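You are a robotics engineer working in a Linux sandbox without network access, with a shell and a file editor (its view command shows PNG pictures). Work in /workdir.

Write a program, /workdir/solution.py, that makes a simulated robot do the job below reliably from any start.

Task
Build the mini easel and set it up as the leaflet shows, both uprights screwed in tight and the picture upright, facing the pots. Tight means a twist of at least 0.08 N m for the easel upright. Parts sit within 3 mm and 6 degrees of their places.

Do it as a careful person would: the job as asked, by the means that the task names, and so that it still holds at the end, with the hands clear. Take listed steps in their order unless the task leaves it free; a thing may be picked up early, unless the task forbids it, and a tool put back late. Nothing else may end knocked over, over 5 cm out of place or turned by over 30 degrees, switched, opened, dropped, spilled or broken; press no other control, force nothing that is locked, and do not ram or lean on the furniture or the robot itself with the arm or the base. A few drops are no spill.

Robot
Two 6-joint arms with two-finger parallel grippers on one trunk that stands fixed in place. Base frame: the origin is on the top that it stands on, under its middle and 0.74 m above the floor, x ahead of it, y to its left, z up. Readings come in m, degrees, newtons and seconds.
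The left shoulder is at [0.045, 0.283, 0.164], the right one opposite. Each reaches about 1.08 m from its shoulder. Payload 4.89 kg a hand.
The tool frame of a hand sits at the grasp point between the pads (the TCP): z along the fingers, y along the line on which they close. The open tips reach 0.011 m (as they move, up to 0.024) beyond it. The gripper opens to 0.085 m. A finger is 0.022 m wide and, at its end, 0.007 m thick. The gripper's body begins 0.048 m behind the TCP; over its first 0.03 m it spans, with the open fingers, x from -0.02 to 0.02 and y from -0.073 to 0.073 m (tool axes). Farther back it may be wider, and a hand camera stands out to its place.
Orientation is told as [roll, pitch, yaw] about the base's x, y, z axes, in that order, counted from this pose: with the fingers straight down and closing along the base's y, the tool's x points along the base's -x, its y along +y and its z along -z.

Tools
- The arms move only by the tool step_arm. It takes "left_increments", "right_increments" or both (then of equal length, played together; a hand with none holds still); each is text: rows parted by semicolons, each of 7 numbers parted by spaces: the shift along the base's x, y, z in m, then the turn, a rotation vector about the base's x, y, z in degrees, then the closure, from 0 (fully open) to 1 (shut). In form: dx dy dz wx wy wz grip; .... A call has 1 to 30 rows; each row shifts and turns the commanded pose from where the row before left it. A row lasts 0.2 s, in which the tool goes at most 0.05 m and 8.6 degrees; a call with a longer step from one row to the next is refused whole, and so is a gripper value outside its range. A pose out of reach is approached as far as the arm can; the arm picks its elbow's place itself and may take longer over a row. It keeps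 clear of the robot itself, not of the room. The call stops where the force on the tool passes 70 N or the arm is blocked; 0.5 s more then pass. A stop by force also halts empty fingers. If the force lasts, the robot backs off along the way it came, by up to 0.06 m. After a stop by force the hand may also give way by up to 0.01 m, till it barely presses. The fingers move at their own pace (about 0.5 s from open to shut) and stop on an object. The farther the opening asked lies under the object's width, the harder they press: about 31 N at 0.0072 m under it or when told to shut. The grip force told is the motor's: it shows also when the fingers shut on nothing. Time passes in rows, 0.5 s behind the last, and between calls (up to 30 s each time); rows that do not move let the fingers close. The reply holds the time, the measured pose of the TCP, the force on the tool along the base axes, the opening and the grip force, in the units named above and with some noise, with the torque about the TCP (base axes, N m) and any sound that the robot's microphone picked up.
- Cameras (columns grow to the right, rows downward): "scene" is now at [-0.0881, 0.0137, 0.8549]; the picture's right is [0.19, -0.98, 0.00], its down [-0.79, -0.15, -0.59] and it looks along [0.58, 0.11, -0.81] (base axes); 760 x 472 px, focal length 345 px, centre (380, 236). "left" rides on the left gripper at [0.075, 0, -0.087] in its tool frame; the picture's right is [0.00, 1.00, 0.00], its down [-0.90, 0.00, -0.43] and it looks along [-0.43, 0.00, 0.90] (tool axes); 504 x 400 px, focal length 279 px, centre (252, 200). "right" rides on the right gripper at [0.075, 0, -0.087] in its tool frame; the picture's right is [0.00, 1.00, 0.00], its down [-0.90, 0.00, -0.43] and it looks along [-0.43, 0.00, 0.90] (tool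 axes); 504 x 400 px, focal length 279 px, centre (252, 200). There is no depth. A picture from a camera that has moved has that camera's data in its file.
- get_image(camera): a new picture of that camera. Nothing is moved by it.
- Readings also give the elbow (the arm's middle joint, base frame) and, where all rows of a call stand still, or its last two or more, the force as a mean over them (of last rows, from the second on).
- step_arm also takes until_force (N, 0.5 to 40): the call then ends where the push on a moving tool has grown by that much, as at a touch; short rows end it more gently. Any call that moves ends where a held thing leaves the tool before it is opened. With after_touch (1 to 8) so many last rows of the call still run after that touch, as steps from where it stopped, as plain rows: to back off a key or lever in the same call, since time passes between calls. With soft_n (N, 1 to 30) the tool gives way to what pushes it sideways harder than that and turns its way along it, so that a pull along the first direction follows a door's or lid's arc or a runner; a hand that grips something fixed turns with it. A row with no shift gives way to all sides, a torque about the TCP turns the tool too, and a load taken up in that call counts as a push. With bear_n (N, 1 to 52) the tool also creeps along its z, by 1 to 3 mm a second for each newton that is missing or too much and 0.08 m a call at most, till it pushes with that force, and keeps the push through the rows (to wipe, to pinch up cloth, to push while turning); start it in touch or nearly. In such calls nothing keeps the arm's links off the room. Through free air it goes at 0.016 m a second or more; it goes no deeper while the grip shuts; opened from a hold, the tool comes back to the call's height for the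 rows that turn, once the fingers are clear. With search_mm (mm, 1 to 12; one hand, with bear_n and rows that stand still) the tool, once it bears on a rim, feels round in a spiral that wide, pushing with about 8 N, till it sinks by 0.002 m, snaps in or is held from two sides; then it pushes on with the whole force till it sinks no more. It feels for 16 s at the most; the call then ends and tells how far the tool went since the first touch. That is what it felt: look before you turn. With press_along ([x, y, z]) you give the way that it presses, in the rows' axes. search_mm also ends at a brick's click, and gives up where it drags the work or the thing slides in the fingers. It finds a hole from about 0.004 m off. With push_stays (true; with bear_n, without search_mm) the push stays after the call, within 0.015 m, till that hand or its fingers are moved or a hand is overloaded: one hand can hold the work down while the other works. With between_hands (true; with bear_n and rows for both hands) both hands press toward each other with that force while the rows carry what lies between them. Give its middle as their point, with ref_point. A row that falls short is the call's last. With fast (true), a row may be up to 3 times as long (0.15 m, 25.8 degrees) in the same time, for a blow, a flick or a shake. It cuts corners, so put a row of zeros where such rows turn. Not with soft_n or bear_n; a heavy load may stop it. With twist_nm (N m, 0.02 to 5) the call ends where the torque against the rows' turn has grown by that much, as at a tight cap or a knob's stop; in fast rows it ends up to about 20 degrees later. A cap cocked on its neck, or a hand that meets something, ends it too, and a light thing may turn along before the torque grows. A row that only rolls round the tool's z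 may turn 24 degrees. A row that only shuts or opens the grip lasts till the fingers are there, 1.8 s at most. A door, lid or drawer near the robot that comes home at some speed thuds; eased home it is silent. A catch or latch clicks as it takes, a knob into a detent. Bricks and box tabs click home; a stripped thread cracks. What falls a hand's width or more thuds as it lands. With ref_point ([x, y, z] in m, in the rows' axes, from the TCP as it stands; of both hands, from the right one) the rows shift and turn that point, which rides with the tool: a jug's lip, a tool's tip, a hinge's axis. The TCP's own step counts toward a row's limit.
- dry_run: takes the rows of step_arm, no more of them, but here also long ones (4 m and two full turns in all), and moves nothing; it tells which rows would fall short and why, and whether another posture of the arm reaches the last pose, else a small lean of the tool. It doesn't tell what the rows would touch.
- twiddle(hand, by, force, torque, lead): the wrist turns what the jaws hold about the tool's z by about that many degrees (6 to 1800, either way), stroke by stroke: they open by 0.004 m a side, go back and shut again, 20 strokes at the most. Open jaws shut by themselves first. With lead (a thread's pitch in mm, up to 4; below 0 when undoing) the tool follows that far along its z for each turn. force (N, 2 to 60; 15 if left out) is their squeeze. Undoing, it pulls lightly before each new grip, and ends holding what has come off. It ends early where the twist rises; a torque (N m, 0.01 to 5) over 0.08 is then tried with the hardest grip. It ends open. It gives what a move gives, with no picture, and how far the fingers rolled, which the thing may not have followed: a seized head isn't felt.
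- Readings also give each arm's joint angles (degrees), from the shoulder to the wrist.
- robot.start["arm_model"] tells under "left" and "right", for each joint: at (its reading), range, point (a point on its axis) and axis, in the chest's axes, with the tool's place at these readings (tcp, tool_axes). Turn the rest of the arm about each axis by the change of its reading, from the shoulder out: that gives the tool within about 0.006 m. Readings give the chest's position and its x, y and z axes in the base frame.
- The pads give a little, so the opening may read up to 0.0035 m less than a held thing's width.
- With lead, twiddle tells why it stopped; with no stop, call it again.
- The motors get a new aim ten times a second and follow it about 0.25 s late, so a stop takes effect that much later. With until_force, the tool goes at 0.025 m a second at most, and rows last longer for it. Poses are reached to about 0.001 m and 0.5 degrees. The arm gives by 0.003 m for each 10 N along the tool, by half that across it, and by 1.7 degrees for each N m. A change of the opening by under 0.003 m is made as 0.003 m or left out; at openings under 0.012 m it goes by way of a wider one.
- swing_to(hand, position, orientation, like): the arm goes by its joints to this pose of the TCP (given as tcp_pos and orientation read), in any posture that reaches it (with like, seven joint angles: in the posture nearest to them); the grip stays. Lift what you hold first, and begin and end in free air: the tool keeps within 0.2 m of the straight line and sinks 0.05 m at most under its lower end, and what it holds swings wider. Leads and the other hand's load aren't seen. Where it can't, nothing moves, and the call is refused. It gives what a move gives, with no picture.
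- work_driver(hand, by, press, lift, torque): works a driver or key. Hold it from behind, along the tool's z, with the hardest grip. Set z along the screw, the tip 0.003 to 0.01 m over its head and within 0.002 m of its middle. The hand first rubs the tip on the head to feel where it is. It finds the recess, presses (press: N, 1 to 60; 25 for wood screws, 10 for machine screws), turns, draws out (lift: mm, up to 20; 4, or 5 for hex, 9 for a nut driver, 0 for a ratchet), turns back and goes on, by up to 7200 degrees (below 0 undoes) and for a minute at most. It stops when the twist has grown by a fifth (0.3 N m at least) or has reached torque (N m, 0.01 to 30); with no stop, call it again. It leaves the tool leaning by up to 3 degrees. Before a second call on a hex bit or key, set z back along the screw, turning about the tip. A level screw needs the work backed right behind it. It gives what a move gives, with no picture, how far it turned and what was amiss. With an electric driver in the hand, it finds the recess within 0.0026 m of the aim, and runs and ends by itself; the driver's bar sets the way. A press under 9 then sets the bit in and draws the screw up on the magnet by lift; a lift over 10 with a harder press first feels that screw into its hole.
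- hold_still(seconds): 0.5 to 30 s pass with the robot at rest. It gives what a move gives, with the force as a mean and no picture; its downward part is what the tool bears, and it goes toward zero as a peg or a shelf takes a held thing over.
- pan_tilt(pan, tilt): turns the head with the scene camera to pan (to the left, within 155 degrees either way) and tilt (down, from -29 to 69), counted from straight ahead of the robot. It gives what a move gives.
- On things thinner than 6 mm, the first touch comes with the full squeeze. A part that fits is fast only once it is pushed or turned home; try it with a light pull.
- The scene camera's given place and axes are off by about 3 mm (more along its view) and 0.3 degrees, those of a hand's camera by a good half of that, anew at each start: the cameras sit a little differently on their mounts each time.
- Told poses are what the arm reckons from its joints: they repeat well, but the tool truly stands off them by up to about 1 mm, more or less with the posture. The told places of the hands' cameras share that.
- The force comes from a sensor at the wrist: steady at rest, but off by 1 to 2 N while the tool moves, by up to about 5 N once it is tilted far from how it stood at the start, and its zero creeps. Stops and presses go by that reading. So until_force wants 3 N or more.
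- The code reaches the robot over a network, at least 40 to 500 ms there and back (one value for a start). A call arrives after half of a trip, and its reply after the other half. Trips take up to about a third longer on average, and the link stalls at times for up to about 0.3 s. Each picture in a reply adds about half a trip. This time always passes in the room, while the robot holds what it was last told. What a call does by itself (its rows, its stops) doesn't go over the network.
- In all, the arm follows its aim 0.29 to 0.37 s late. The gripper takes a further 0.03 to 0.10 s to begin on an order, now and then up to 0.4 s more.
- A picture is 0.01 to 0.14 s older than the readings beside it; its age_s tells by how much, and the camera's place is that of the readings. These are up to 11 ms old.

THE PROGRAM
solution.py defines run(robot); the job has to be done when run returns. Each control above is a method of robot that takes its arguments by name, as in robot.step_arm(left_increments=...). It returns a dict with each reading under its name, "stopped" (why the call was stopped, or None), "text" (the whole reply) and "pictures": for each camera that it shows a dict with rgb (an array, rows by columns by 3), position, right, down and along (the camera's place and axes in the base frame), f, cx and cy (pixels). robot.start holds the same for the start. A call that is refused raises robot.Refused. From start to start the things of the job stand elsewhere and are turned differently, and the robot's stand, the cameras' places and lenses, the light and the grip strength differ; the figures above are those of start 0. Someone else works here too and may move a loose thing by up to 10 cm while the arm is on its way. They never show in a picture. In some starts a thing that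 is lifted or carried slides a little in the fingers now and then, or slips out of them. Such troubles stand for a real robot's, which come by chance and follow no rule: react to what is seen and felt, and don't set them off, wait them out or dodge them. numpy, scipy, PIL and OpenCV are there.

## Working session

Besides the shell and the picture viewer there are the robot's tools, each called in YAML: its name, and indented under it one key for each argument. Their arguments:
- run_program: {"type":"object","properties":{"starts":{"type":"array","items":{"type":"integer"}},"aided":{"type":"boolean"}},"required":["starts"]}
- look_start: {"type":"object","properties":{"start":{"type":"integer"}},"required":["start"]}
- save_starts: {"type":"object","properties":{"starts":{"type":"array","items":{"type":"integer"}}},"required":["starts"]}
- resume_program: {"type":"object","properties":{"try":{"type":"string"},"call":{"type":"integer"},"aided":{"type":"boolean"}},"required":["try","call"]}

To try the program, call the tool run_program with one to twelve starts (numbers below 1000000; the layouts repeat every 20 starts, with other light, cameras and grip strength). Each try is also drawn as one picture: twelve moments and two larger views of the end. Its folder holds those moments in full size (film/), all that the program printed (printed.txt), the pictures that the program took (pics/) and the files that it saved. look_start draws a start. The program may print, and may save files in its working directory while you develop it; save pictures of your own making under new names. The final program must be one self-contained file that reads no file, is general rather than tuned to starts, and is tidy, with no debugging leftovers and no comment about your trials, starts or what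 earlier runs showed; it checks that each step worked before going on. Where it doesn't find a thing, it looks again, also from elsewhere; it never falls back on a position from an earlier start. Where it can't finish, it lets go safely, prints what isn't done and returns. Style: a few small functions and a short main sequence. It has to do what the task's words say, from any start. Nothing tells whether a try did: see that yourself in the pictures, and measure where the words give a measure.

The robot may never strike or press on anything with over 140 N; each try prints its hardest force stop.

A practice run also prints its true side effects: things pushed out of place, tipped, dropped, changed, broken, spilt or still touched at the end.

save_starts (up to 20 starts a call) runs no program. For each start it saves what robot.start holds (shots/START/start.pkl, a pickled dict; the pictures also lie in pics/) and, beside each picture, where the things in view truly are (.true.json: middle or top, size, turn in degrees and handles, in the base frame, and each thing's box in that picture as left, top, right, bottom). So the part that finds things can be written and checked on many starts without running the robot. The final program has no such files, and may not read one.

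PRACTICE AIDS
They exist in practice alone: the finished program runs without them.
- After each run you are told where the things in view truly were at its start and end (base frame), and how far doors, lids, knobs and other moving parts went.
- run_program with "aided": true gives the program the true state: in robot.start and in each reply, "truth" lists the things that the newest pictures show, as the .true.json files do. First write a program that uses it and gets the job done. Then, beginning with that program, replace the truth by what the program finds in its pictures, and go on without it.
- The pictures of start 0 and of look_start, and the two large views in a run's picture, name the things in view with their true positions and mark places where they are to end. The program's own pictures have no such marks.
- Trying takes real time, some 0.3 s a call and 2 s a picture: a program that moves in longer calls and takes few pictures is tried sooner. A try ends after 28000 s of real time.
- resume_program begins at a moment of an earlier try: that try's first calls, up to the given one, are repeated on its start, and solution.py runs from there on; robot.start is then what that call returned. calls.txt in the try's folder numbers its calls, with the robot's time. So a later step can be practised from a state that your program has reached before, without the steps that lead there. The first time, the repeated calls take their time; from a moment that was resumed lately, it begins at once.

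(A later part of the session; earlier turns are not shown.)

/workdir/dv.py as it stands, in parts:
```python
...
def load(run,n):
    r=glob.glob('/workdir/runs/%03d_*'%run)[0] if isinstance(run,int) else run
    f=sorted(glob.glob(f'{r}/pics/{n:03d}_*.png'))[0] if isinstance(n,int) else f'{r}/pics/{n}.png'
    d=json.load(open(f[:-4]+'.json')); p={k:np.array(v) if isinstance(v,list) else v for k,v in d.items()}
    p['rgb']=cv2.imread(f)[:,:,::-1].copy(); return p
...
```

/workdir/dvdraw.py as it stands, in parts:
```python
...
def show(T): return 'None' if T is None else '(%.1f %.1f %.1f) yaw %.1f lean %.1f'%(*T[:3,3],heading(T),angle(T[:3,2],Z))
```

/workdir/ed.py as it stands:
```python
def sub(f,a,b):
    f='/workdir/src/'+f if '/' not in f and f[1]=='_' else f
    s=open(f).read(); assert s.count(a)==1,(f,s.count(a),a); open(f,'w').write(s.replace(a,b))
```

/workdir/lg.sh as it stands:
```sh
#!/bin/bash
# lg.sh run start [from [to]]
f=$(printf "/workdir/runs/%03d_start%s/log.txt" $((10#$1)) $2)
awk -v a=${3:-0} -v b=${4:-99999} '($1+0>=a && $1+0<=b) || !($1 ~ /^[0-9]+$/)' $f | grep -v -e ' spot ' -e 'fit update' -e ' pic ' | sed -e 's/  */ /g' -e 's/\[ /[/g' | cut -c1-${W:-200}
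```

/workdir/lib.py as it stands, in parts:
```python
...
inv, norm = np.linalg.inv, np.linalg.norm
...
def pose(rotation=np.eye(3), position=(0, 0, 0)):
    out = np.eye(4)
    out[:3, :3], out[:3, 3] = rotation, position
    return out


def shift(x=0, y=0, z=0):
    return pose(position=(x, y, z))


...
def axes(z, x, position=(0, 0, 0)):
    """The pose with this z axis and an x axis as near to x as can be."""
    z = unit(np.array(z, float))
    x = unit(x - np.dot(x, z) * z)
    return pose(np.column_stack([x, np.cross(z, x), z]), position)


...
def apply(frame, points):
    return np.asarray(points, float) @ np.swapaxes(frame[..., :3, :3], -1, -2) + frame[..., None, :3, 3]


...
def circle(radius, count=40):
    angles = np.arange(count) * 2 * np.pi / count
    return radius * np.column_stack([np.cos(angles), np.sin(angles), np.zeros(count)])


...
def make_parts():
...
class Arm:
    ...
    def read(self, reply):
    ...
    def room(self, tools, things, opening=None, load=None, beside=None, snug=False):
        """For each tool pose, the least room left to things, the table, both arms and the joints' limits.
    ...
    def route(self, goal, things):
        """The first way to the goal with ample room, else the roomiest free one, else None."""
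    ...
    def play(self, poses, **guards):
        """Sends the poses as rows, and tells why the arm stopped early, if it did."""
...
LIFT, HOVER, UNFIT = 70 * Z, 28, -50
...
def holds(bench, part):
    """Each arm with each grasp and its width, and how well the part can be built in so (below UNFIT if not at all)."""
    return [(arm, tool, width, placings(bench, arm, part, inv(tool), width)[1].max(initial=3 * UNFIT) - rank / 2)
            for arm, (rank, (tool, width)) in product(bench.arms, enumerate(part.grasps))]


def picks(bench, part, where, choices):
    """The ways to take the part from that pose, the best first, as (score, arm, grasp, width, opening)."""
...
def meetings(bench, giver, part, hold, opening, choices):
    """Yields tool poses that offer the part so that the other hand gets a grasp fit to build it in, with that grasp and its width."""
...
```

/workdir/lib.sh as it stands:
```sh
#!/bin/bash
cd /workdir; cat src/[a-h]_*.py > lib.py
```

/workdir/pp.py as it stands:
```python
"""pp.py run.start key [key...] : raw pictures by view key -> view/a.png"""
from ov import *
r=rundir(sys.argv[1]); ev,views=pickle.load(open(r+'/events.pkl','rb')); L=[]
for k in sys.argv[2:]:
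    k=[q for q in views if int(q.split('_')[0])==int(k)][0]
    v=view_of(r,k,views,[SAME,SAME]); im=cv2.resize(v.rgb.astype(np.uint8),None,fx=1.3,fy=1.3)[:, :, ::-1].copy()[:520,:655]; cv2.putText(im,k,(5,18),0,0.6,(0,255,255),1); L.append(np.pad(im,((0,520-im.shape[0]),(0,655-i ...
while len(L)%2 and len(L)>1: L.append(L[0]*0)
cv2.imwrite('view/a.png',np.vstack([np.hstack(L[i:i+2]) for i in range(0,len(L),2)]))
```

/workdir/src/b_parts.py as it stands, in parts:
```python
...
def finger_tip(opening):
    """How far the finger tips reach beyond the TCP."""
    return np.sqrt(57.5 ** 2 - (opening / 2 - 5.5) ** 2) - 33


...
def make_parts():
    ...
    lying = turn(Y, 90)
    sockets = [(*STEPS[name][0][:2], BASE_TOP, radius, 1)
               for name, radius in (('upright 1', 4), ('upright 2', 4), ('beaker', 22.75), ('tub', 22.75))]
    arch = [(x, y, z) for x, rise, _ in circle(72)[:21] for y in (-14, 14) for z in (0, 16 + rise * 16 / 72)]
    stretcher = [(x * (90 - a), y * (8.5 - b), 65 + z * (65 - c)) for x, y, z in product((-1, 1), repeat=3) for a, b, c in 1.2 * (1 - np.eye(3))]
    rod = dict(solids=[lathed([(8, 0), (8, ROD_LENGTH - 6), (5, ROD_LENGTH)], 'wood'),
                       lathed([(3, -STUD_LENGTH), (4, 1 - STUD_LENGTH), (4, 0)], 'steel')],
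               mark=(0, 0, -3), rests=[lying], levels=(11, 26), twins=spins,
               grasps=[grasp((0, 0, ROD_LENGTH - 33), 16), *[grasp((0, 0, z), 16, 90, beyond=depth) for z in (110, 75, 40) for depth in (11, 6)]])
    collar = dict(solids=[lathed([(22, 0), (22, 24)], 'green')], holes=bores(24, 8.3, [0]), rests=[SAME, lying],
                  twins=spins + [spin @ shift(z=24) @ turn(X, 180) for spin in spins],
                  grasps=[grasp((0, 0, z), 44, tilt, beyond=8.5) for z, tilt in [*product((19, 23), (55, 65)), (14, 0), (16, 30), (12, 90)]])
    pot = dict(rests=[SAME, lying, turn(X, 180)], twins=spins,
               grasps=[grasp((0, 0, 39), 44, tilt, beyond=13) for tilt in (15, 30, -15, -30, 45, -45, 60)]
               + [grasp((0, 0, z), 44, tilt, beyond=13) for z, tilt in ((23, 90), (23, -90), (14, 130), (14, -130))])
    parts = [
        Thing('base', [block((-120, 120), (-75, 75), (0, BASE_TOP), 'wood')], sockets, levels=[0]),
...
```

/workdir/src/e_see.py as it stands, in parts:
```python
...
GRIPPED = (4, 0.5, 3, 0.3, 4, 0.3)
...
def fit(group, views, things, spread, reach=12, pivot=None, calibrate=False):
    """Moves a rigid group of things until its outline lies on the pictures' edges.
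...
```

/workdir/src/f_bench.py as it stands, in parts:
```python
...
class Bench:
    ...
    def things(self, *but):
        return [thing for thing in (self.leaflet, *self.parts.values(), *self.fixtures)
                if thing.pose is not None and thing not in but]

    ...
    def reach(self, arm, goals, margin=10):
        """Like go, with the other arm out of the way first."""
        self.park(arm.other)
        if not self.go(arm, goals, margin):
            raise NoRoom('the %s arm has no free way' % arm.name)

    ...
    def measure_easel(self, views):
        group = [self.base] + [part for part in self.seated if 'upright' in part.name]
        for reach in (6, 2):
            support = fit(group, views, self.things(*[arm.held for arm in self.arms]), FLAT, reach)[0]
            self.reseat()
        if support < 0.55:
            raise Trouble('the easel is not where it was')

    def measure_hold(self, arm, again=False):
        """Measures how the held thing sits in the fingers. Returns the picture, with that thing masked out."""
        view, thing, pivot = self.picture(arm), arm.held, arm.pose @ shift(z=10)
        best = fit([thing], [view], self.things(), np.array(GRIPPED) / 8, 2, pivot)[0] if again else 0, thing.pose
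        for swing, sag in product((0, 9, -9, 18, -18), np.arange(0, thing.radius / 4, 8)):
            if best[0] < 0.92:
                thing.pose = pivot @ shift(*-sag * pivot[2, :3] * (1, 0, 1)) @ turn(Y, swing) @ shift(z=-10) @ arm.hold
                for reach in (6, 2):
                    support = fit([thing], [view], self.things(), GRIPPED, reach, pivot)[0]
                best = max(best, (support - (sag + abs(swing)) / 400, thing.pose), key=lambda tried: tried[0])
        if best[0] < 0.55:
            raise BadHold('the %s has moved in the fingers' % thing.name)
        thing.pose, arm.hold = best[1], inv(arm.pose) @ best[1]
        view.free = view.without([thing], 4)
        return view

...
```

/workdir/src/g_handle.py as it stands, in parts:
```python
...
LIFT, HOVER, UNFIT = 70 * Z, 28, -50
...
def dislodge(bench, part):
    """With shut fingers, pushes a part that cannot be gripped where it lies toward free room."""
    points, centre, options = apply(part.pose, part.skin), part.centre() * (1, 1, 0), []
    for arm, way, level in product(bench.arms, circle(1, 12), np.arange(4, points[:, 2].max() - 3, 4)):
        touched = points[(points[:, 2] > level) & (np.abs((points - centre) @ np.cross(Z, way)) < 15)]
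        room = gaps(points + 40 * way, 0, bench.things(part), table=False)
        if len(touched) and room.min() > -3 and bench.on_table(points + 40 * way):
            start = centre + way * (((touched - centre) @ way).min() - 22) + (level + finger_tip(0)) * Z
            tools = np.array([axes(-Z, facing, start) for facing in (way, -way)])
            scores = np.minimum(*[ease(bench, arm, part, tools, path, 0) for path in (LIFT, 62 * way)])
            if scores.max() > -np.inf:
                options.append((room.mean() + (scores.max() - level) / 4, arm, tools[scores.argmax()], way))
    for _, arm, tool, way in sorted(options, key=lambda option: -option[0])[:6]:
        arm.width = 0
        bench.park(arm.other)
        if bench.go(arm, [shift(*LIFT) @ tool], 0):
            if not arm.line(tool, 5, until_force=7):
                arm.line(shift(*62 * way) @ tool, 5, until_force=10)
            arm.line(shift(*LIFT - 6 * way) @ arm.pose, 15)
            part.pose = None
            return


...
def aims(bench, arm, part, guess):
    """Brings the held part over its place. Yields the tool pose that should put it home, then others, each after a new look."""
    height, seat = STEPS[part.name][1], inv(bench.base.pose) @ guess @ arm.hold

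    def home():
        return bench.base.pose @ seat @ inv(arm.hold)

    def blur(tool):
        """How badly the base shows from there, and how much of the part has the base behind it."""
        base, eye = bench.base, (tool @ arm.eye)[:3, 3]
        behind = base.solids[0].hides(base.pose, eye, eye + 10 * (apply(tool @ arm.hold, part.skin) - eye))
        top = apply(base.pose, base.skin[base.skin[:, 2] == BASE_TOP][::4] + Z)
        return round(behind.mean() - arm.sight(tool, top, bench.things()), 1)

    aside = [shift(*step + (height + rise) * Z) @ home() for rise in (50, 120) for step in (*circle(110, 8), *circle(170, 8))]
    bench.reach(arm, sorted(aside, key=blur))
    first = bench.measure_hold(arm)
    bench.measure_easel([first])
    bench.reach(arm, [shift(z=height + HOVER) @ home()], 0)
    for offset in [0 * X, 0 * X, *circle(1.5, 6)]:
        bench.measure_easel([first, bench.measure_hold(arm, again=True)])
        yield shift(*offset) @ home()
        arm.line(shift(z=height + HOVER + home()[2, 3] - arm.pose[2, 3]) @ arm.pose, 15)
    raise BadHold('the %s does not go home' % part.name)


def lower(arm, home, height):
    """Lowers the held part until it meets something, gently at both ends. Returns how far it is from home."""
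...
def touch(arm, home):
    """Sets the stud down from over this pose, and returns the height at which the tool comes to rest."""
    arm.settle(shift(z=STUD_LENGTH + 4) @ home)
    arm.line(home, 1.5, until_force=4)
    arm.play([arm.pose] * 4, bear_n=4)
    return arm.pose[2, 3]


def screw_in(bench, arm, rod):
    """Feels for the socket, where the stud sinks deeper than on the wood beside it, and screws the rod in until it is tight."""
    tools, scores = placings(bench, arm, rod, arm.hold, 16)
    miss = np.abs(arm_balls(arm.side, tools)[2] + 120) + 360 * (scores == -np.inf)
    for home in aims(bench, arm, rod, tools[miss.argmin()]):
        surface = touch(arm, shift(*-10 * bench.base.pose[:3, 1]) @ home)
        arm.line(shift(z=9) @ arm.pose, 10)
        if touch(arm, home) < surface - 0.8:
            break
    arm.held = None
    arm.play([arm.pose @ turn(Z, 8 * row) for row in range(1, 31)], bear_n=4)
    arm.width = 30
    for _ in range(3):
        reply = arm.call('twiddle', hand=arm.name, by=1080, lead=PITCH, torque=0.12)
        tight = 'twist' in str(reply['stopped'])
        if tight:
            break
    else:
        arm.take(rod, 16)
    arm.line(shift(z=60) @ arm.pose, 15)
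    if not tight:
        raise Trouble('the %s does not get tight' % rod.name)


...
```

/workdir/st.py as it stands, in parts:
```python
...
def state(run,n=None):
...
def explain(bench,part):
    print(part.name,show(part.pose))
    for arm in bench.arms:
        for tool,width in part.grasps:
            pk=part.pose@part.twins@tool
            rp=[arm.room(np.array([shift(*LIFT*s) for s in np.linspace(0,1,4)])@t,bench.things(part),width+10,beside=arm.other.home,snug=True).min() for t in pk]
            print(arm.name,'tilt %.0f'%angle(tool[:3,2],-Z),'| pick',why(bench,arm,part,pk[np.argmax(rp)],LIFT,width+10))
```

```bash
cd /workdir && cat > t42.py <<'E'
"""the hold measurements of logged runs that moved the part much"""
from st import *
P=make_parts()
for r in sorted(glob.glob('runs/02[0378]*')):
    ev,views=pickle.load(open(r+'/events.pkl','rb')); G={}
    for e in ev:
        if e['who']=='measure_hold': G.setdefault(e['n'],[]).append(e)
    for n,es in G.items():
        again=es[0]['reach']==2; p=P[es[0]['name']]; c0=apply(es[0]['before'],p.corners)
        C=[(e['r'][0],e['r'][1],norm(apply(e['after'],p.corners)-c0,axis=1).max()) for e in es if e['reach']==2]
        k=max(range(len(C)),key=lambda i:C[i][0]-C[i][2]/600); k2=max(range(len(C)),key=lambda i:C[i][0]-C[i][2]/150)
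        if C[k][2]>5 or (again and C[0][0]<0.85): print(r[5:],n,p.name,'again' if again else '','first %.2f/%.2f/%.0f'%C[0],'| best %.2f/%.2f/%.0f'%C[k],'| new %.2f/%.2f/%.0f'%C[k2] if k2!=k else '')
E
python3 t42.py; grep -c "line<aims" runs/02[78]*/log.txt | tr '\n' ' ' | sed 's/runs\///g; s/\/log.txt//g'
```

```text
020_start21 224 canvas  first 0.84/0.00/9 | best 0.84/0.00/9 
020_start21 226 canvas again first 0.81/0.00/0 | best 0.81/0.00/0 
020_start21 275 crest again first 0.77/0.00/0 | best 0.92/0.00/2 
020_start22 158 collar 2  first 0.91/1.00/9 | best 0.91/1.00/9 
020_start22 264 canvas  first 0.98/0.00/8 | best 0.98/0.00/8 
020_start22 339 crest  first 0.98/0.00/6 | best 0.98/0.00/6 
020_start23 54 upright 1 again first 0.60/0.00/0 | best 0.88/0.00/1 
020_start23 210 canvas  first 0.93/0.00/6 | best 0.93/0.00/6 
020_start23 258 crest again first 0.81/0.00/0 | best 0.81/0.00/0 
020_start25 244 clamp again first 0.84/0.98/1 | best 0.84/0.98/1 
020_start26 176 upright 1  first 1.00/0.00/5 | best 1.00/0.00/5 
020_start26 389 beaker again first 0.78/0.00/0 | best 1.00/0.00/3 
020_start27 119 collar 1  first 1.00/1.00/6 | best 1.00/1.00/6 
020_start27 121 collar 1 again first 0.83/0.71/0 | best 0.83/0.71/0 
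020_start27 163 collar 2  first 0.70/0.95/7 | best 0.70/0.95/7 
020_start27 165 collar 2 again first 0.68/0.95/0 | best 0.71/0.96/1 
020_start27 204 collar 2  first 0.95/1.00/5 | best 0.95/1.00/5 
020_start28 54 upright 1 again first 0.72/0.00/0 | best 0.76/0.00/0 
020_start28 149 collar 2 again first 0.46/0.39/0 | best 0.99/1.00/3 
023_start41 164 collar 2  first 0.88/0.97/7 | best 0.93/0.97/9 
023_start41 166 collar 2 again first 0.84/0.88/0 | best 0.92/0.97/1 
023_start41 237 canvas again first 0.91/0.67/0 | best 1.00/0.67/5 
023_start41 244 canvas again first 0.60/0.67/0 | best 1.00/0.67/5 
023_start41 289 clamp again first 0.73/0.77/1 | best 1.00/0.97/4 
023_start42 141 collar 1 again first 0.77/0.68/0 | best 0.98/0.97/1 
023_start43 191 ledge  first 0.77/0.67/10 | best 0.77/0.67/10 
023_start43 193 ledge again first 0.76/0.69/0 | best 0.94/0.87/1 
023_start46 62 upright 1 again first 0.84/0.67/0 | best 0.96/0.67/0 
023_start46 119 upright 2 again first 0.81/0.67/0 | best 1.00/0.67/1 
023_start46 222 ledge again first 0.72/0.68/1 | best 0.79/0.67/1 
023_start48 213 ledge  first 1.00/0.98/9 | best 1.00/0.98/9 
023_start48 352 tub again first 0.65/0.67/0 | best 0.98/0.67/10 
023_start49 246 canvas again first 0.63/0.67/0 | best 1.00/0.67/5 
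023_start50 58 upright 1 again first 0.80/0.67/0 | best 0.97/0.67/1 
023_start50 196 ledge again first 0.79/0.86/0 | best 1.00/0.98/1 
023_start50 278 crest again first 0.84/0.67/0 | best 0.87/0.67/1 
023_start51 200 ledge  first 0.95/0.92/9 | best 0.95/0.92/9 
027_start40 198 collar 2  first 0.98/0.97/5 | best 0.98/0.97/5 
027_start40 399 tub  first 0.87/0.67/5 | best 0.93/0.67/18 | new 0.87/0.67/5
027_start40 401 tub again first 0.88/0.67/0 | best 0.98/0.67/15 
027_start46 393 crest again first 0.57/0.67/0 | best 1.00/0.67/1 
027_start46 468 tub again first 0.91/0.67/0 | best 0.95/0.67/14 | new 0.91/0.67/0
027_start52 162 collar 1 again first 0.80/0.74/0 | best 0.97/0.97/1 
027_start52 245 ledge  first 0.95/0.93/8 | best 0.95/0.93/8 
027_start53 241 canvas  first 1.00/0.67/6 | best 1.00/0.67/6 
027_start53 243 canvas again first 0.91/0.67/0 | best 0.98/0.67/9 
027_start53 250 canvas again first 0.73/0.67/0 | best 0.92/0.67/8 
027_start54 279 clamp again first 0.74/0.97/1 | best 1.00/0.97/1 
027_start54 381 crest again first 0.51/0.67/0 | best 0.99/0.67/2 
027_start55 194 collar 2  first 1.00/0.97/6 | best 1.00/0.97/6 
027_start55 240 ledge  first 0.85/0.78/8 | best 0.85/0.78/8 
027_start55 325 clamp  first 0.99/0.97/7 | best 0.99/0.97/7 
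027_start56 50 upright 1  first 0.81/0.67/3 | best 0.91/0.67/21 | new 0.89/0.67/14
027_start56 59 upright 1  first 0.91/0.67/2 | best 0.99/0.67/7 
027_start56 265 ledge again first 0.71/0.61/0 | best 0.78/0.71/2 
027_start57 188 collar 2 again first 0.85/0.81/0 | best 0.97/0.97/1 
027_start58 56 upright 1  first 0.81/0.67/3 | best 0.92/0.67/16 | new 0.90/0.67/8
027_start58 58 upright 1 again first 0.79/0.67/0 | best 0.97/0.67/2 
027_start59 412 crest  first 0.95/0.67/6 | best 0.95/0.67/6 
028_start200 332 tub  first 0.90/1.23/7 | best 0.90/1.23/7 
028_start200 334 tub again first 0.88/1.21/0 | best 0.91/1.25/5 
028_start201 183 collar 2 again first 0.45/0.66/0 | best 1.00/1.48/3 
028_start201 211 ledge again first 0.31/0.43/0 | best 1.00/1.48/15 
028_start202 200 ledge again first 0.81/1.18/0 | best 0.99/1.47/1 
028_start203 234 ledge again first 0.84/1.23/0 | best 0.98/1.46/1 
028_start204 209 canvas  first 1.00/1.33/7 | best 1.00/1.33/7 
028_start206 275 clamp  first 1.00/1.48/6 | best 1.00/1.48/6 
028_start206 441 tub again first 0.77/1.10/0 | best 0.95/1.28/2 
028_start207 46 upright 1 again first 0.72/0.87/0 | best 1.00/0.98/63 | new 0.76/0.90/1
028_start207 58 upright 1 again first 0.80/0.88/0 | best 0.83/0.90/1 
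028_start208 102 upright 2 again first 0.72/0.92/0 | best 0.98/1.24/1 
028_start210 103 upright 2 again first 0.78/0.96/0 | best 1.00/1.21/1 
028_start210 165 collar 2  first 0.96/1.44/8 | best 0.96/1.44/8 
028_start210 193 ledge  first 0.60/0.94/12 | best 0.97/1.43/18 
028_start210 221 canvas  first 0.98/1.32/8 | best 0.98/1.32/8 
028_start211 200 ledge  first 0.90/1.33/11 | best 0.92/1.35/11 
027_start40:0 027_start46:1 027_start52:0 027_start53:2 027_start54:1 027_start55:0 027_start56:0 027_start57:0 027_start58:0 027_start59:2 028_start200:0 028_start201:0 028_start202:0 028_start203:3 028_start204:0 028_start205:0 028_start206:0 028_start207:1 028_start208:0 028_start209:1 028_start210:0 028_start211:0 
```

```bash
cd /workdir && python3 - <<'E'
from ed import sub
sub('f_bench.py','''        best = fit([thing], [view], self.things(), np.array(GRIPPED) / 8, 2, pivot)[0] if again else 0, thing.pose
        for swing, sag in product((0, 9, -9, 18, -18), np.arange(0, thing.radius / 4, 8)):
            if best[0] < 0.92:
''','''        before = apply(thing.pose, thing.corners)
        best = fit([thing], [view], self.things(), np.array(GRIPPED) / 8, 2, pivot)[0] if again else 0, thing.pose
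        for swing, sag in product((0, 9, -9, 18, -18), np.arange(0, thing.radius / 4, 8)):
            if best[0] < 0.92:
''')
sub('f_bench.py','''                best = max(best, (support - (sag + abs(swing)) / 400, thing.pose), key=lambda tried: tried[0])
        if best[0] < 0.55:
''','''                slid = norm(apply(thing.pose, thing.corners) - before, axis=1).max()
                best = max(best, (support - slid / 150, thing.pose), key=lambda tried: tried[0])
        if best[0] < 0.5:
''')
sub('g_handle.py','''    aside = [shift(*step + (height + rise) * Z) @ home() for rise in (50, 120) for step in (*circle(110, 8), *circle(170, 8))]
    bench.reach(arm, sorted(aside, key=blur))
    first = bench.measure_hold(arm)
    bench.measure_easel([first])
    bench.reach(arm, [shift(z=height + HOVER) @ home()], 0)
    for offset in [0 * X, 0 * X, *circle(1.5, 6)]:
        bench.measure_easel([first, bench.measure_hold(arm, again=True)])
''','''    for offset in [0 * X, 0 * X, *circle(1.5, 6)]:
        aside = [shift(*step + (height + rise) * Z) @ home() for rise in (50, 120) for step in (*circle(110, 8), *circle(170, 8))]
        bench.reach(arm, sorted(aside, key=blur))
        first = bench.measure_hold(arm)
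        bench.measure_easel([first])
        bench.reach(arm, [shift(z=height + HOVER) @ home()], 0)
        bench.measure_easel([first, bench.measure_hold(arm, again=True)])
''')
E
cat > t43.py <<'E'
import glob,re
for f in sorted(glob.glob('runs/02[378]*/log.txt')):
    L=open(f).read().split('\n'); out=[]
    for i,l in enumerate(L):
        if ' touch<screw_in' in l:
            v=[[float(x) for x in g.split()] for g in re.findall(r'\[([-\d. ]+)\]',l)]
            p=[k for k in L[i-3:i] if 'line<settle<touch' in k][-1]; z0=float(re.findall(r'\[([-\d. ]+)\]',p)[0].split()[2])
            out.append('%.1f/%.1f'%(v[0][2]-z0+11,v[2][2]))
    print(f[5:-8],' '.join(out))
E
python3 t43.py
```

```text
023_start40 
023_start41 6.6/4.2 4.6/5.0 8.3/4.2 5.1/4.0
023_start42 7.7/4.8 6.3/5.0 8.3/5.4 6.7/4.8
023_start43 7.6/4.7 5.1/4.4 8.8/4.9 7.4/4.9
023_start44 8.7/3.6 6.6/4.7 7.4/3.6 6.1/5.1
023_start45 7.3/3.5 5.5/4.4 7.6/3.3 6.2/4.6
023_start46 8.3/3.1 8.9/5.2 9.6/4.9 7.6/4.8 8.3/3.3 8.1/3.2 8.5/2.9 6.6/5.4
023_start47 6.7/3.5 5.0/4.8 6.9/2.9 4.8/2.4
023_start48 7.8/4.4 5.8/4.3 8.1/4.8 5.7/3.0
023_start49 7.8/3.9 7.4/4.5 7.6/4.7 8.3/5.0 7.1/3.0 7.1/4.8 7.6/5.0 6.2/4.2 7.1/4.5 5.4/5.0
023_start50 7.3/4.6 5.6/3.3 8.2/3.6 6.6/3.4
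023_start51 7.4/3.3 5.9/3.7 7.8/3.9 5.1/6.1
027_start40 
027_start46 
027_start52 
027_start53 
027_start54 
027_start55 
027_start56 
027_start57 
027_start58 
027_start59 
028_start200 8.6/5.5 7.4/3.6 7.5/5.0 4.9/5.2
028_start201 8.3/4.3 7.3/4.3 9.0/2.9 7.1/4.6
028_start202 6.6/4.4 5.2/4.5 9.0/4.5 7.5/4.4
028_start203 8.1/3.5 7.3/3.2 7.5/5.2 5.4/3.3
028_start204 7.7/3.5 6.2/5.4 8.2/3.1 7.3/3.5
028_start205 6.5/4.9 5.1/4.5 6.9/4.5 6.0/3.0
028_start206 8.7/4.6 6.5/4.4 8.1/3.3 5.5/5.4
028_start207 -3.7/1.3 -2.8/0.9 -2.6/0.9 -4.0/1.0 7.9/3.3 8.5/3.7
028_start208 7.5/4.5 5.2/4.2 6.9/3.1 4.9/4.8
028_start209 7.4/5.2 5.6/3.1 7.0/3.5 7.4/3.5 7.3/3.7 5.2/3.6
028_start210 8.3/3.2 7.0/5.0 9.3/3.2 7.0/3.0
028_start211 8.1/4.8 6.1/4.5 8.0/3.4 6.4/3.5
```

```bash
cd /workdir && python3 - <<'E'
from ed import sub
sub('g_handle.py','''    """Sets the stud down from over this pose, and returns the height at which the tool comes to rest."""''','''    """Sets the stud down from over this pose, and returns how far above it the tool comes to rest."""''')
sub('g_handle.py','''    arm.play([arm.pose] * 4, bear_n=4)
    return arm.pose[2, 3]
''','''    arm.play([arm.pose] * 4, bear_n=4)
    return arm.pose[2, 3] - home[2, 3]
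''')
sub('g_handle.py','''        if touch(arm, home) < surface - 0.8:''','''        if 1 < touch(arm, home) < surface - 0.8:''')
E
./lib.sh; python3 - <<'E'
from st import *
b,r,views,e=state('28.207',143); p=b.parts['upright 2']; print(show(p.pose), show(inv(b.base.pose)@p.pose)); print(apply(inv(b.base.pose)@p.pose,[(0,0,0),(0,0,222)]))
explain(b,p)
E
python3 ov.py 28.207:143
```

```text
(409.0 -220.2 33.0) yaw 75.2 lean 90.0 (-193.8 116.3 33.2) yaw -163.2 lean 90.0
[[-193.81  116.29   33.22]
 [  13.51   36.91   33.14]]
upright 2 (409.0 -220.2 33.0) yaw 75.2 lean 90.0
left tilt 0 | pick board -114 none -51
left tilt 90 | pick base 8 leaflet 9
left tilt 90 | pick leaflet 10 upright 1 13
left tilt 90 | pick base -2 upright 1 15
left tilt 90 | pick base 13 upright 1 17
left tilt 90 | pick upright 1 26 none 40
left tilt 90 | pick upright 1 27 none 40
right tilt 0 | pick leaflet -171 board -114
right tilt 90 | pick upright 1 -4 base -2
right tilt 90 | pick upright 1 -3 base 13
right tilt 90 | pick base -2 upright 1 15
right tilt 90 | pick base 13 upright 1 17
right tilt 90 | pick upright 1 26 none 40
right tilt 90 | pick upright 1 27 none 40
```

View /workdir/view/a.png

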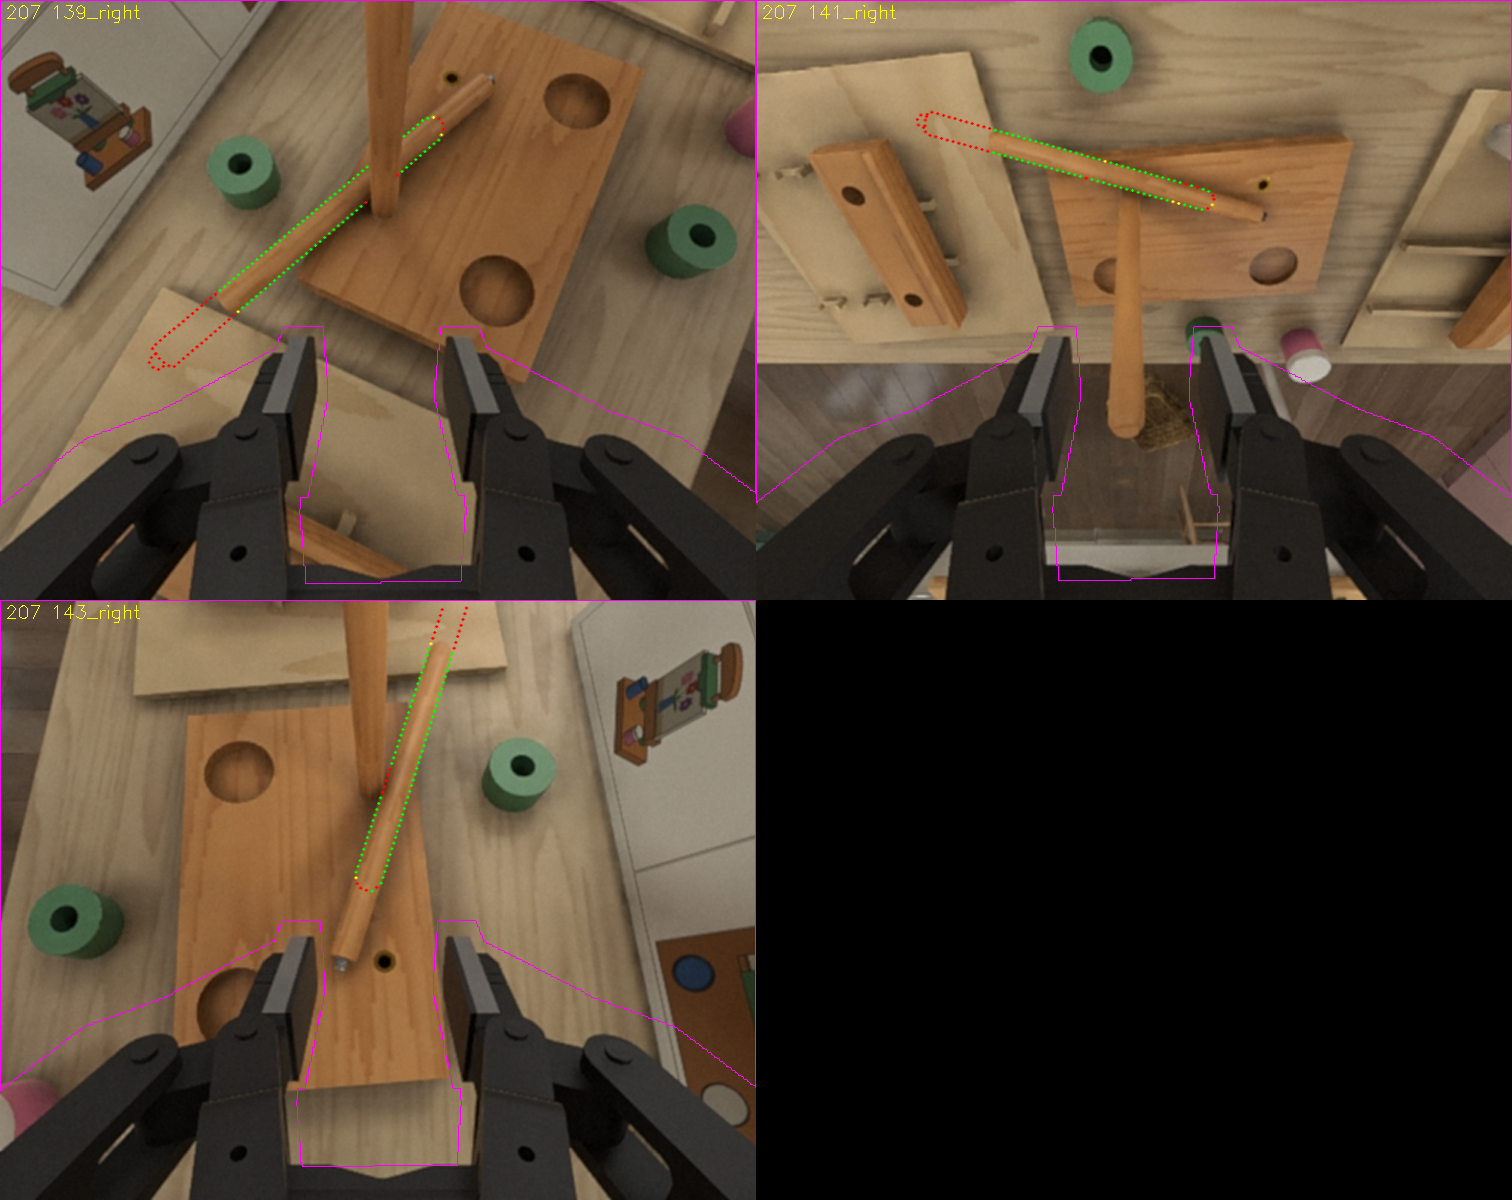

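```bash
cd /workdir && python3 - <<'E'
from st import *
b,r,views,e=state('28.207',143); p=b.parts['upright 2']; b.seated=[b.parts['upright 1']]
ch=holds(b,p); print([round(c[3]) for c in ch])
for s,arm,tool,w,o in picks(b,p,p.pose,ch): 
    arm.width=o; g=shift(*LIFT)@p.pose@tool
    print('%.0f'%s,arm.name,tool[:3,3],o,arm.room(g,b.things()),arm.route(g,b.things()) is not None, next(meetings(b,arm,p,inv(tool),w,ch),None) is not None)
E
W=200 ./lg.sh 28 207 136 146 | grep -v measure_hold
```

```text
[18, -150, -151, -152, -152, -152, -153, 18, -150, -151, -152, -152, -152, -153]
-123 right [-12.99   3.48  40.  ] 34 [26.27] True True
-124 right [-17.82   4.77  40.  ] 34 [27.31] True True
-124 right [-17.82   4.77  75.  ] 34 [16.62] True True
-127 right [-12.99   3.48  40.  ] 26 [26.27] True True
-128 right [-17.82   4.77  40.  ] 26 [27.31] True True
-131 left [-12.99   3.48  40.  ] 34 [26.27] True True
-131 left [-17.82   4.77  40.  ] 34 [27.31] True True
-132 left [-17.82   4.77  75.  ] 34 [16.62] True True
-132 right [-17.82   4.77  75.  ] 26 [16.62] True True
-135 left [-12.99   3.48  40.  ] 26 [26.27] True True
-135 left [-17.82   4.77  40.  ] 26 [27.31] True True
-137 right [-12.99   3.48  75.  ] 34 [15.33] True True
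-138 left [-15.97   9.22 110.  ] 34 [12.72] True True
-138 left [-11.64   6.72 110.  ] 34 [12.57] True True
-140 left [-17.82   4.77  75.  ] 26 [16.62] True True
-142 left [-15.97   9.22 110.  ] 26 [12.81] True True
-143 left [-11.64   6.72 110.  ] 26 [12.59] True True
-145 left [-12.99   3.48  75.  ] 34 [15.33] True True
136 377.4 fit measure_easel base ['134_left', '136_left'] 0.94 1.40 (510.2 -18.1 -0.2) y94.4 l0.0 moved [-1.5 -0.2 0.1 -0. -0. -0.7] err 
136 377.4 fit measure_easel base ['134_left', '136_left'] 0.95 1.41 (510.1 -18.1 -0.1) y94.4 l0.0 moved [-0.1 -0. 0.1 -0. -0. 0. ] err 
136 377.4 fit confirm upright 1 ['134_left', '136_left'] 0.98 1.21 (468.9 -76.0 27.2) y94.4 l0.2 moved [-0.6 0.4 1.3 0.1 0.1 -0. ] err 
136 377.4 fit confirm upright 1 ['134_left', '136_left'] 0.97 1.21 (468.8 -76.0 27.2) y94.4 l0.2 moved [-0.1 0. 0.1 0. 0. -0. ] err 
137 381.0 step l <genexpr><park 12 [540.5 330.5 378.4] [-0.1 12. -0.1] F [0.1 1. -0.1] op 30.4 
138 383.8 step r <genexpr><look 11 [530.3 -184.6 155. ] [-0.3 40.1 -60.1] F [2. -1. -0.6] op 40.3 
140 389.4 step r <genexpr><look 24 [404.7 -71.9 282.7] [0.1 -15. 0. ] F [-0.5 0. -0.3] op 40.3 
142 394.7 step r <genexpr><look 22 [464.7 59.7 153.4] [-0.1 40. 90.1] F [-0.5 0.3 -0.7] op 40.3 
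143 394.7 refine upright 2 ['139_right', '141_right', '143_right'] 0.59 1.15 (483.6 33.7 34.0) y-84.0 l89.4 mark 0.67 err 
143 394.7 refine upright 2 ['139_right', '141_right', '143_right'] 0.60 1.16 (483.6 33.7 33.6) y-89.6 l88.0 mark 0.67 err 
143 394.7 refine upright 2 ['139_right', '141_right', '143_right'] 0.94 1.39 (421.5 -178.2 32.8) y-110.2 l90.0 mark 0.15 err 
143 394.7 refine upright 2 ['139_right', '141_right', '143_right'] 0.98 1.95 (484.5 33.6 33.1) y74.0 l90.0 mark 0.67 err 
143 394.7 refine upright 2 ['139_right', '141_right', '143_right'] 0.98 1.94 (484.5 33.6 33.1) y73.4 l90.0 mark 0.67 err 
143 394.7 refine upright 2 ['139_right', '141_right', '143_right'] 0.98 1.95 (484.6 33.7 33.1) y74.0 l90.0 mark 0.67 err 
143 394.7 refine upright 2 ['139_right', '141_right', '143_right'] 0.73 1.04 (408.9 -220.5 33.0) y74.4 l90.0 mark 0.00 err 
143 394.7 refine upright 2 ['139_right', '141_right', '143_right'] 0.73 1.04 (409.0 -220.2 33.0) y75.2 l90.0 mark 0.00 err 
143 394.7 TROUBLE no grasp of the upright 2 has room
144 407.8 step r <genexpr><park<survey 30 [617. -147.7 198.4] [0.1 0.5 -87.6] F [-0.1 0.1 -0.1] op 40.3 
145 411.6 step r <genexpr><park<survey 16 [541.1 -329.4 379.1] [0.5 12. 0.1] F [1. -0.2 -0.7] op 40.3 
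```

```bash
cd /workdir && cat > t44.py <<'E'
from st import *
b,r,views,e=state('28.207',143); p=b.parts['upright 2']; b.seated=[b.parts['upright 1']]
ev=pickle.load(open(r+'/events.pkl','rb'))[0]; p.pose=max([e for e in ev if e['n']==143 and e['who']=='refined'],key=lambda e:e['r'][1])['after']
print(apply(inv(b.base.pose)@p.pose,[(0,0,0),(0,0,222)]))
explain(b,p)
ch=holds(b,p); print([round(c[3]) for c in ch])
for s,arm,tool,w,o in picks(b,p,p.pose,ch)[:6]: 
    arm.width=o; g=shift(*LIFT)@p.pose@tool
    print('%.0f'%s,arm.name,tool[:3,3],o,arm.room(g,b.things()),arm.route(g,b.things()) is not None, next(meetings(b,arm,p,inv(tool),w,ch),None) is not None)
E
python3 t44.py
```

```text
[[  53.53   21.6    33.18]
 [-153.8   100.95   33.26]]
upright 2 (484.5 33.6 33.1) yaw 74.0 lean 90.0
left tilt 0 | pick leaflet -202 none -89
left tilt 90 | pick base -22 upright 1 -16
left tilt 90 | pick base -15 upright 1 -14
left tilt 90 | pick base -28 upright 1 -23
left tilt 90 | pick base -13 upright 1 -9
left tilt 90 | pick base -13 upright 1 -8
left tilt 90 | pick upright 1 -8 base 2
right tilt 0 | pick none -51 leaflet -51
right tilt 90 | pick base -22 upright 1 -16
right tilt 90 | pick base -15 upright 1 -14
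right tilt 90 | pick base -28 upright 1 -24
right tilt 90 | pick base -13 upright 1 -9
right tilt 90 | pick base -13 upright 1 -8
right tilt 90 | pick upright 1 -8 base 2
[18, -150, -151, -152, -152, -152, -153, 18, -150, -151, -152, -152, -152, -153]
```

```bash
cd /workdir && python3 - <<'E'
from ed import sub
sub('b_parts.py','for z in (110, 75, 40) for depth','for z in (110, 75, 40, 15, 200) for depth')
sub('g_handle.py','''            start = centre + way * (((touched - centre) @ way).min() - 22) + (level + finger_tip(0)) * Z
            tools = np.array([axes(-Z, facing, start) for facing in (way, -way)])
''','''            start = centre + way * (((touched - centre) @ way).min() - 22) + level * Z
            tools = np.array([axes(lean * way - Z, facing, start) for lean in (0, 0.8) for facing in (way, -way)]) @ shift(z=-finger_tip(0))
''')
E
./lib.sh; cat >> t44.py <<'E'
def go(arm,goals,m): print('push',arm.name,show(goals[0])); return False
b.go=go; b.park=lambda *a:0; dislodge(b,p)
E
python3 t44.py | tail -14; grep -n TROUBLE runs/028_start201/log.txt
```

```text
right tilt 90 | pick base -13 upright 1 -8
right tilt 90 | pick upright 1 -8 base 2
right tilt 90 | pick base 22 collar 1 31
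right tilt 90 | pick base 26 collar 1 34
[18, -150, -151, -152, -152, -152, -153, -154, -154, -154, -155, 18, -150, -151, -152, -152, -152, -153, -154, -154, -154, -155]
-128 left [-13.45   0.   200.  ] 34 [22.06] True False
-129 left [-18.45   0.   200.  ] 34 [22.05] True False
-129 right [-13.45   0.   200.  ] 34 [22.06] True False
-129 right [-18.45   0.   200.  ] 34 [22.05] True False
-132 left [-13.45   0.   200.  ] 26 [22.06] True False
-133 left [-18.45   0.   200.  ] 26 [22.05] True False
push right (513.4 33.7 124.9) yaw -120.0 lean 141.3
push left (513.4 33.7 124.9) yaw -120.0 lean 141.3
push right (453.9 -170.6 124.9) yaw -90.0 lean 141.3
316:135  517.7 TROUBLE the collar 1 slipped out of the fingers
708:262  919.2 TROUBLE the fingers missed the clamp
1105:297 1145.4 TROUBLE the fingers missed the clamp
1489:333 1357.8 TROUBLE the fingers missed the clamp
1923:373 1581.3 TROUBLE the fingers missed the clamp
```

```bash
cd /workdir && W=250 ./lg.sh 28 201 250 262 | grep -v "refine" ; W=250 ./lg.sh 28 201 290 297 | grep -v refine; W=250 ./lg.sh 28 201 400 414 | grep -v refine | grep -v measure_hold; python3 pp.py 28.201 256 292
```

```text
250 857.4 fit measure_easel base ['248_left', '250_left'] 0.97 1.45 (501.9 -17.4 0.3) y86.4 l0.0 moved [-0.6 0.5 0.1 -0. -0. -0.1] err 
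250 857.4 fit measure_easel base ['248_left', '250_left'] 0.98 1.45 (501.9 -17.4 0.4) y86.4 l0.0 moved [0. -0. 0.1 -0. -0. 0. ] err 
250 857.4 fit confirm canvas ['248_left', '250_left'] 0.96 1.30 (475.9 -15.3 72.4) y86.5 l0.1 moved [0.1 0.4 0.1 -0.1 -0.1 0.1] err 
250 857.4 fit confirm canvas ['248_left', '250_left'] 0.96 1.30 (475.9 -15.3 72.4) y86.5 l0.1 moved [0. -0. 0. -0. -0. 0.] err 
251 861.0 step l <genexpr><look 7 [331.6 -43.2 102.3] [0.1 39.9 -120. ] F [-0.3 0.8 0.7] op 31.2 
253 867.3 step l <genexpr><look 24 [384. 61.7 157.1] [0.2 -14.9 -60. ] F [-0.3 0.5 -0.2] op 31.2 
255 874.4 step l <genexpr><look 28 [519.6 129.8 174. ] [-0.4 40. 29.9] F [0.5 1. -0.4] op 31.2 
257 910.3 step l <genexpr><fetch 22 [390.3 105.1 104.3] [6. -4.4 90.3] F [-0.6 0.6 0.3] op 69.1 
258 910.3 fit find_again clamp ['258_left'] 1.00 1.48 (400.1 57.0 6.4) y-89.8 l7.1 moved [0.2 0.1 -0.1 -0. 0. -0. ] err 
258 910.3 fit find_again clamp ['258_left'] 1.00 1.48 (400.1 57.1 6.3) y-89.8 l7.1 moved [-0. 0.1 -0.1 -0. 0. -0. ] err 
259 912.4 step l line<close_in<fetch 3 [390.4 105.2 83.4] [5.5 -3.9 90.4] F [-0.1 0.3 0.1] op 69.1 
260 915.8 step l close_in<fetch<build 9 {'until_force': 7} [391.4 104.9 42. ] [5.9 -3.9 89.9] F [-1.2 0.7 1.5] op 69.1 STOP stopped in row 8 (left hand): the force on the tool changed 
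261 916.9 step l fingers<close_in<fetch 1 [391.4 105. 42.1] [5.9 -3.9 89.8] F [-1.1 -0.1 1.6] op 69.1 
262 919.2 step l line<close_in<fetch 7 [390.4 105. 103.6] [6. -4.6 90.3] F [-0.4 0.7 -1. ] op 69.1 
262 919.2 TROUBLE the fingers missed the clamp
290 1108.3 step l <genexpr><look 22 [420.7 154.6 139.2] [-0.1 40. 59.9] F [-0.1 0.6 0. ] op 69.1 
292 1136.6 step l <genexpr><fetch 9 [391. 104.4 104.9] [6.5 -4. 90.4] F [-0.9 0.2 0. ] op 69.1 
293 1136.6 fit find_again clamp ['293_left'] 1.00 1.48 (400.1 57.1 6.5) y-89.8 l7.7 moved [0.2 0.2 -0.1 -0. 0. 0. ] err 
293 1136.6 fit find_again clamp ['293_left'] 1.00 1.48 (400.1 57.2 6.4) y-89.8 l7.7 moved [-0. 0. -0.1 -0. 0. -0. ] err 
294 1138.7 step l line<close_in<fetch 3 [391.6 105.9 83.4] [6.6 -4. 89.8] F [-0.9 0. 0.6] op 69.1 
295 1142.0 step l close_in<fetch<build 9 {'until_force': 7} [391.4 105.7 42.8] [6.9 -4. 90.3] F [-0.5 0.3 -0.2] op 69.1 STOP stopped in row 8 (left hand): the force on the tool changed 
296 1143.1 step l fingers<close_in<fetch 1 [391.3 105.8 42.7] [6.9 -4. 90.3] F [-0.2 0.2 0.1] op 69.1 
297 1145.4 step l line<close_in<fetch 7 [390.8 103.7 104.6] [6.5 -3.8 90.4] F [-0.6 0.2 -1.1] op 69.1 
297 1145.4 TROUBLE the fingers missed the clamp
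401 1770.9 step r <genexpr><park<survey 7 [540.6 -330. 378.5] [0. 11.9 0. ] F [-0.2 -1.3 -0.5] op 68.0 
402 1773.4 step l <genexpr><survey 8 [700.5 200.2 347.9] [-0.1 11.8 0.1] F [-0.7 1. -0.2] op 69.1 
405 1800.0 step l <genexpr><park<survey 8 [540.3 330. 378.3] [0.1 12.1 -0.2] F [-0.3 0.8 -0.1] op 69.1 
406 1802.5 step r <genexpr><survey 8 [700.7 -199.6 347.9] [0. 12. 0.] F [0.6 -1.5 -0.6] op 68.0 
409 1828.0 step r <genexpr><look 8 [566.3 -73.4 291.9] [-0.1 39.6 -30.1] F [0.3 -1.6 -0.9] op 68.0 
411 1831.6 step r <genexpr><look 11 [460.1 -16.6 347.1] [0. -14.6 0. ] F [0.7 -1.3 -1.1] op 68.0 
412 1831.6 fit measure_easel base ['410_right', '412_right'] 0.98 1.47 (501.6 -19.9 0.2) y86.4 l0.0 moved [0.4 -1.2 0.1 0. -0. -0.1] err 
412 1831.6 fit measure_easel base ['410_right', '412_right'] 0.98 1.47 (501.6 -19.8 0.3) y86.4 l0.0 moved [0. 0. 0.1 0. -0. -0. ] err 
412 1831.6 fit confirm clamp ['410_right', '412_right'] 0.21 0.43 (456.9 -17.1 201.7) y86.3 l0.0 moved [0.2 -0. -0.6 0. -0. -0.1] err 
412 1831.6 fit confirm clamp ['410_right', '412_right'] 0.20 0.43 (456.9 -17.2 201.2) y86.3 l0.0 moved [-0. -0.1 -0.4 0. -0. -0. ] err 
413 1833.7 step r <genexpr><look 1 [460.5 -17.6 347.1] [0.1 -15.1 0. ] F [0.6 -0.6 -1. ] op 68.0 Traceback (most recent call last):
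  File "/workdir/pp.py", line 5, in <module>
    k=[q for q in views if int(q.split('_')[0])==int(k)][0]
      ~~~~~~~~~~~~~~~~~~~~~~~~~~~~~~~~~~~~~~~~~~~~~~~~~~^^^
IndexError: list index out of range
```

```bash
cd /workdir && grep -n "close_in" runs/028_start201/log.txt | grep -v "line<\|fingers<" | tail -9 | cut -c1-260; sed -n '260p' runs/028_start201/calls.txt | cut -c1-900; python3 ov.py 28.201:256:clamp 28.201:258:clamp -a
```

```text
705:260  915.8 step l close_in<fetch<build 9 {'until_force': 7} [391.4 104.9  42. ] [ 5.9 -3.9 89.9] F [-1.2  0.7  1.5] op 69.1 STOP stopped in row 8 (left hand): the force on the tool changed 
1102:295 1142.0 step l close_in<fetch<build 9 {'until_force': 7} [391.4 105.7  42.8] [ 6.9 -4.  90.3] F [-0.5  0.3 -0.2] op 69.1 STOP stopped in row 8 (left hand): the force on the tool changed 
1486:331 1354.4 step l close_in<fetch<build 9 {'until_force': 7} [391.1 104.8  42.1] [ 5.8 -3.9 89.9] F [-1.   0.4  2.1] op 69.1 STOP stopped in row 8 (left hand): the force on the tool changed 
1920:371 1577.9 step l close_in<fetch<build 9 {'until_force': 7} [391.4 105.1  42.6] [ 6.5 -4.3 90.1] F [0.  0.7 0.7] op 69.1 STOP stopped in row 8 (left hand): the force on the tool changed 
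2954:464 2142.3 step l close_in<fetch<build 9 {'until_force': 7} [390.7 104.9  34.8] [ 6.1 -3.7 90.3] F [-1.8  0.5  1.3] op 60.8 
3051:492 2216.3 step l close_in<fetch<build 9 {'until_force': 7} [550.3 237.2  52.1] [0.  0.2 0.3] F [0.  1.  0.2] op 46.4 
3110:518 2274.4 step l close_in<fetch<build 10 {'until_force': 7} [493.1 320.1  56.7] [  0.1 -15.1   2.6] F [-0.4  1.4  0.6] op 62.4 
3171:546 2344.2 step l close_in<fetch<build 9 {'until_force': 7} [478.8 405.3  46.9] [  0.1 -30.   13.3] F [-0.5  1.1  1.2] op 62.1 
3208:570 2401.6 step l close_in<grip_leaflet<slide_leafle 10 {'until_force': 7} [133.2  -1.1 266. ] [ 30.2   0.2 -89.9] F [-0.5  0.9  1.1] op 40.0 
260 915.8 s step_arm
```

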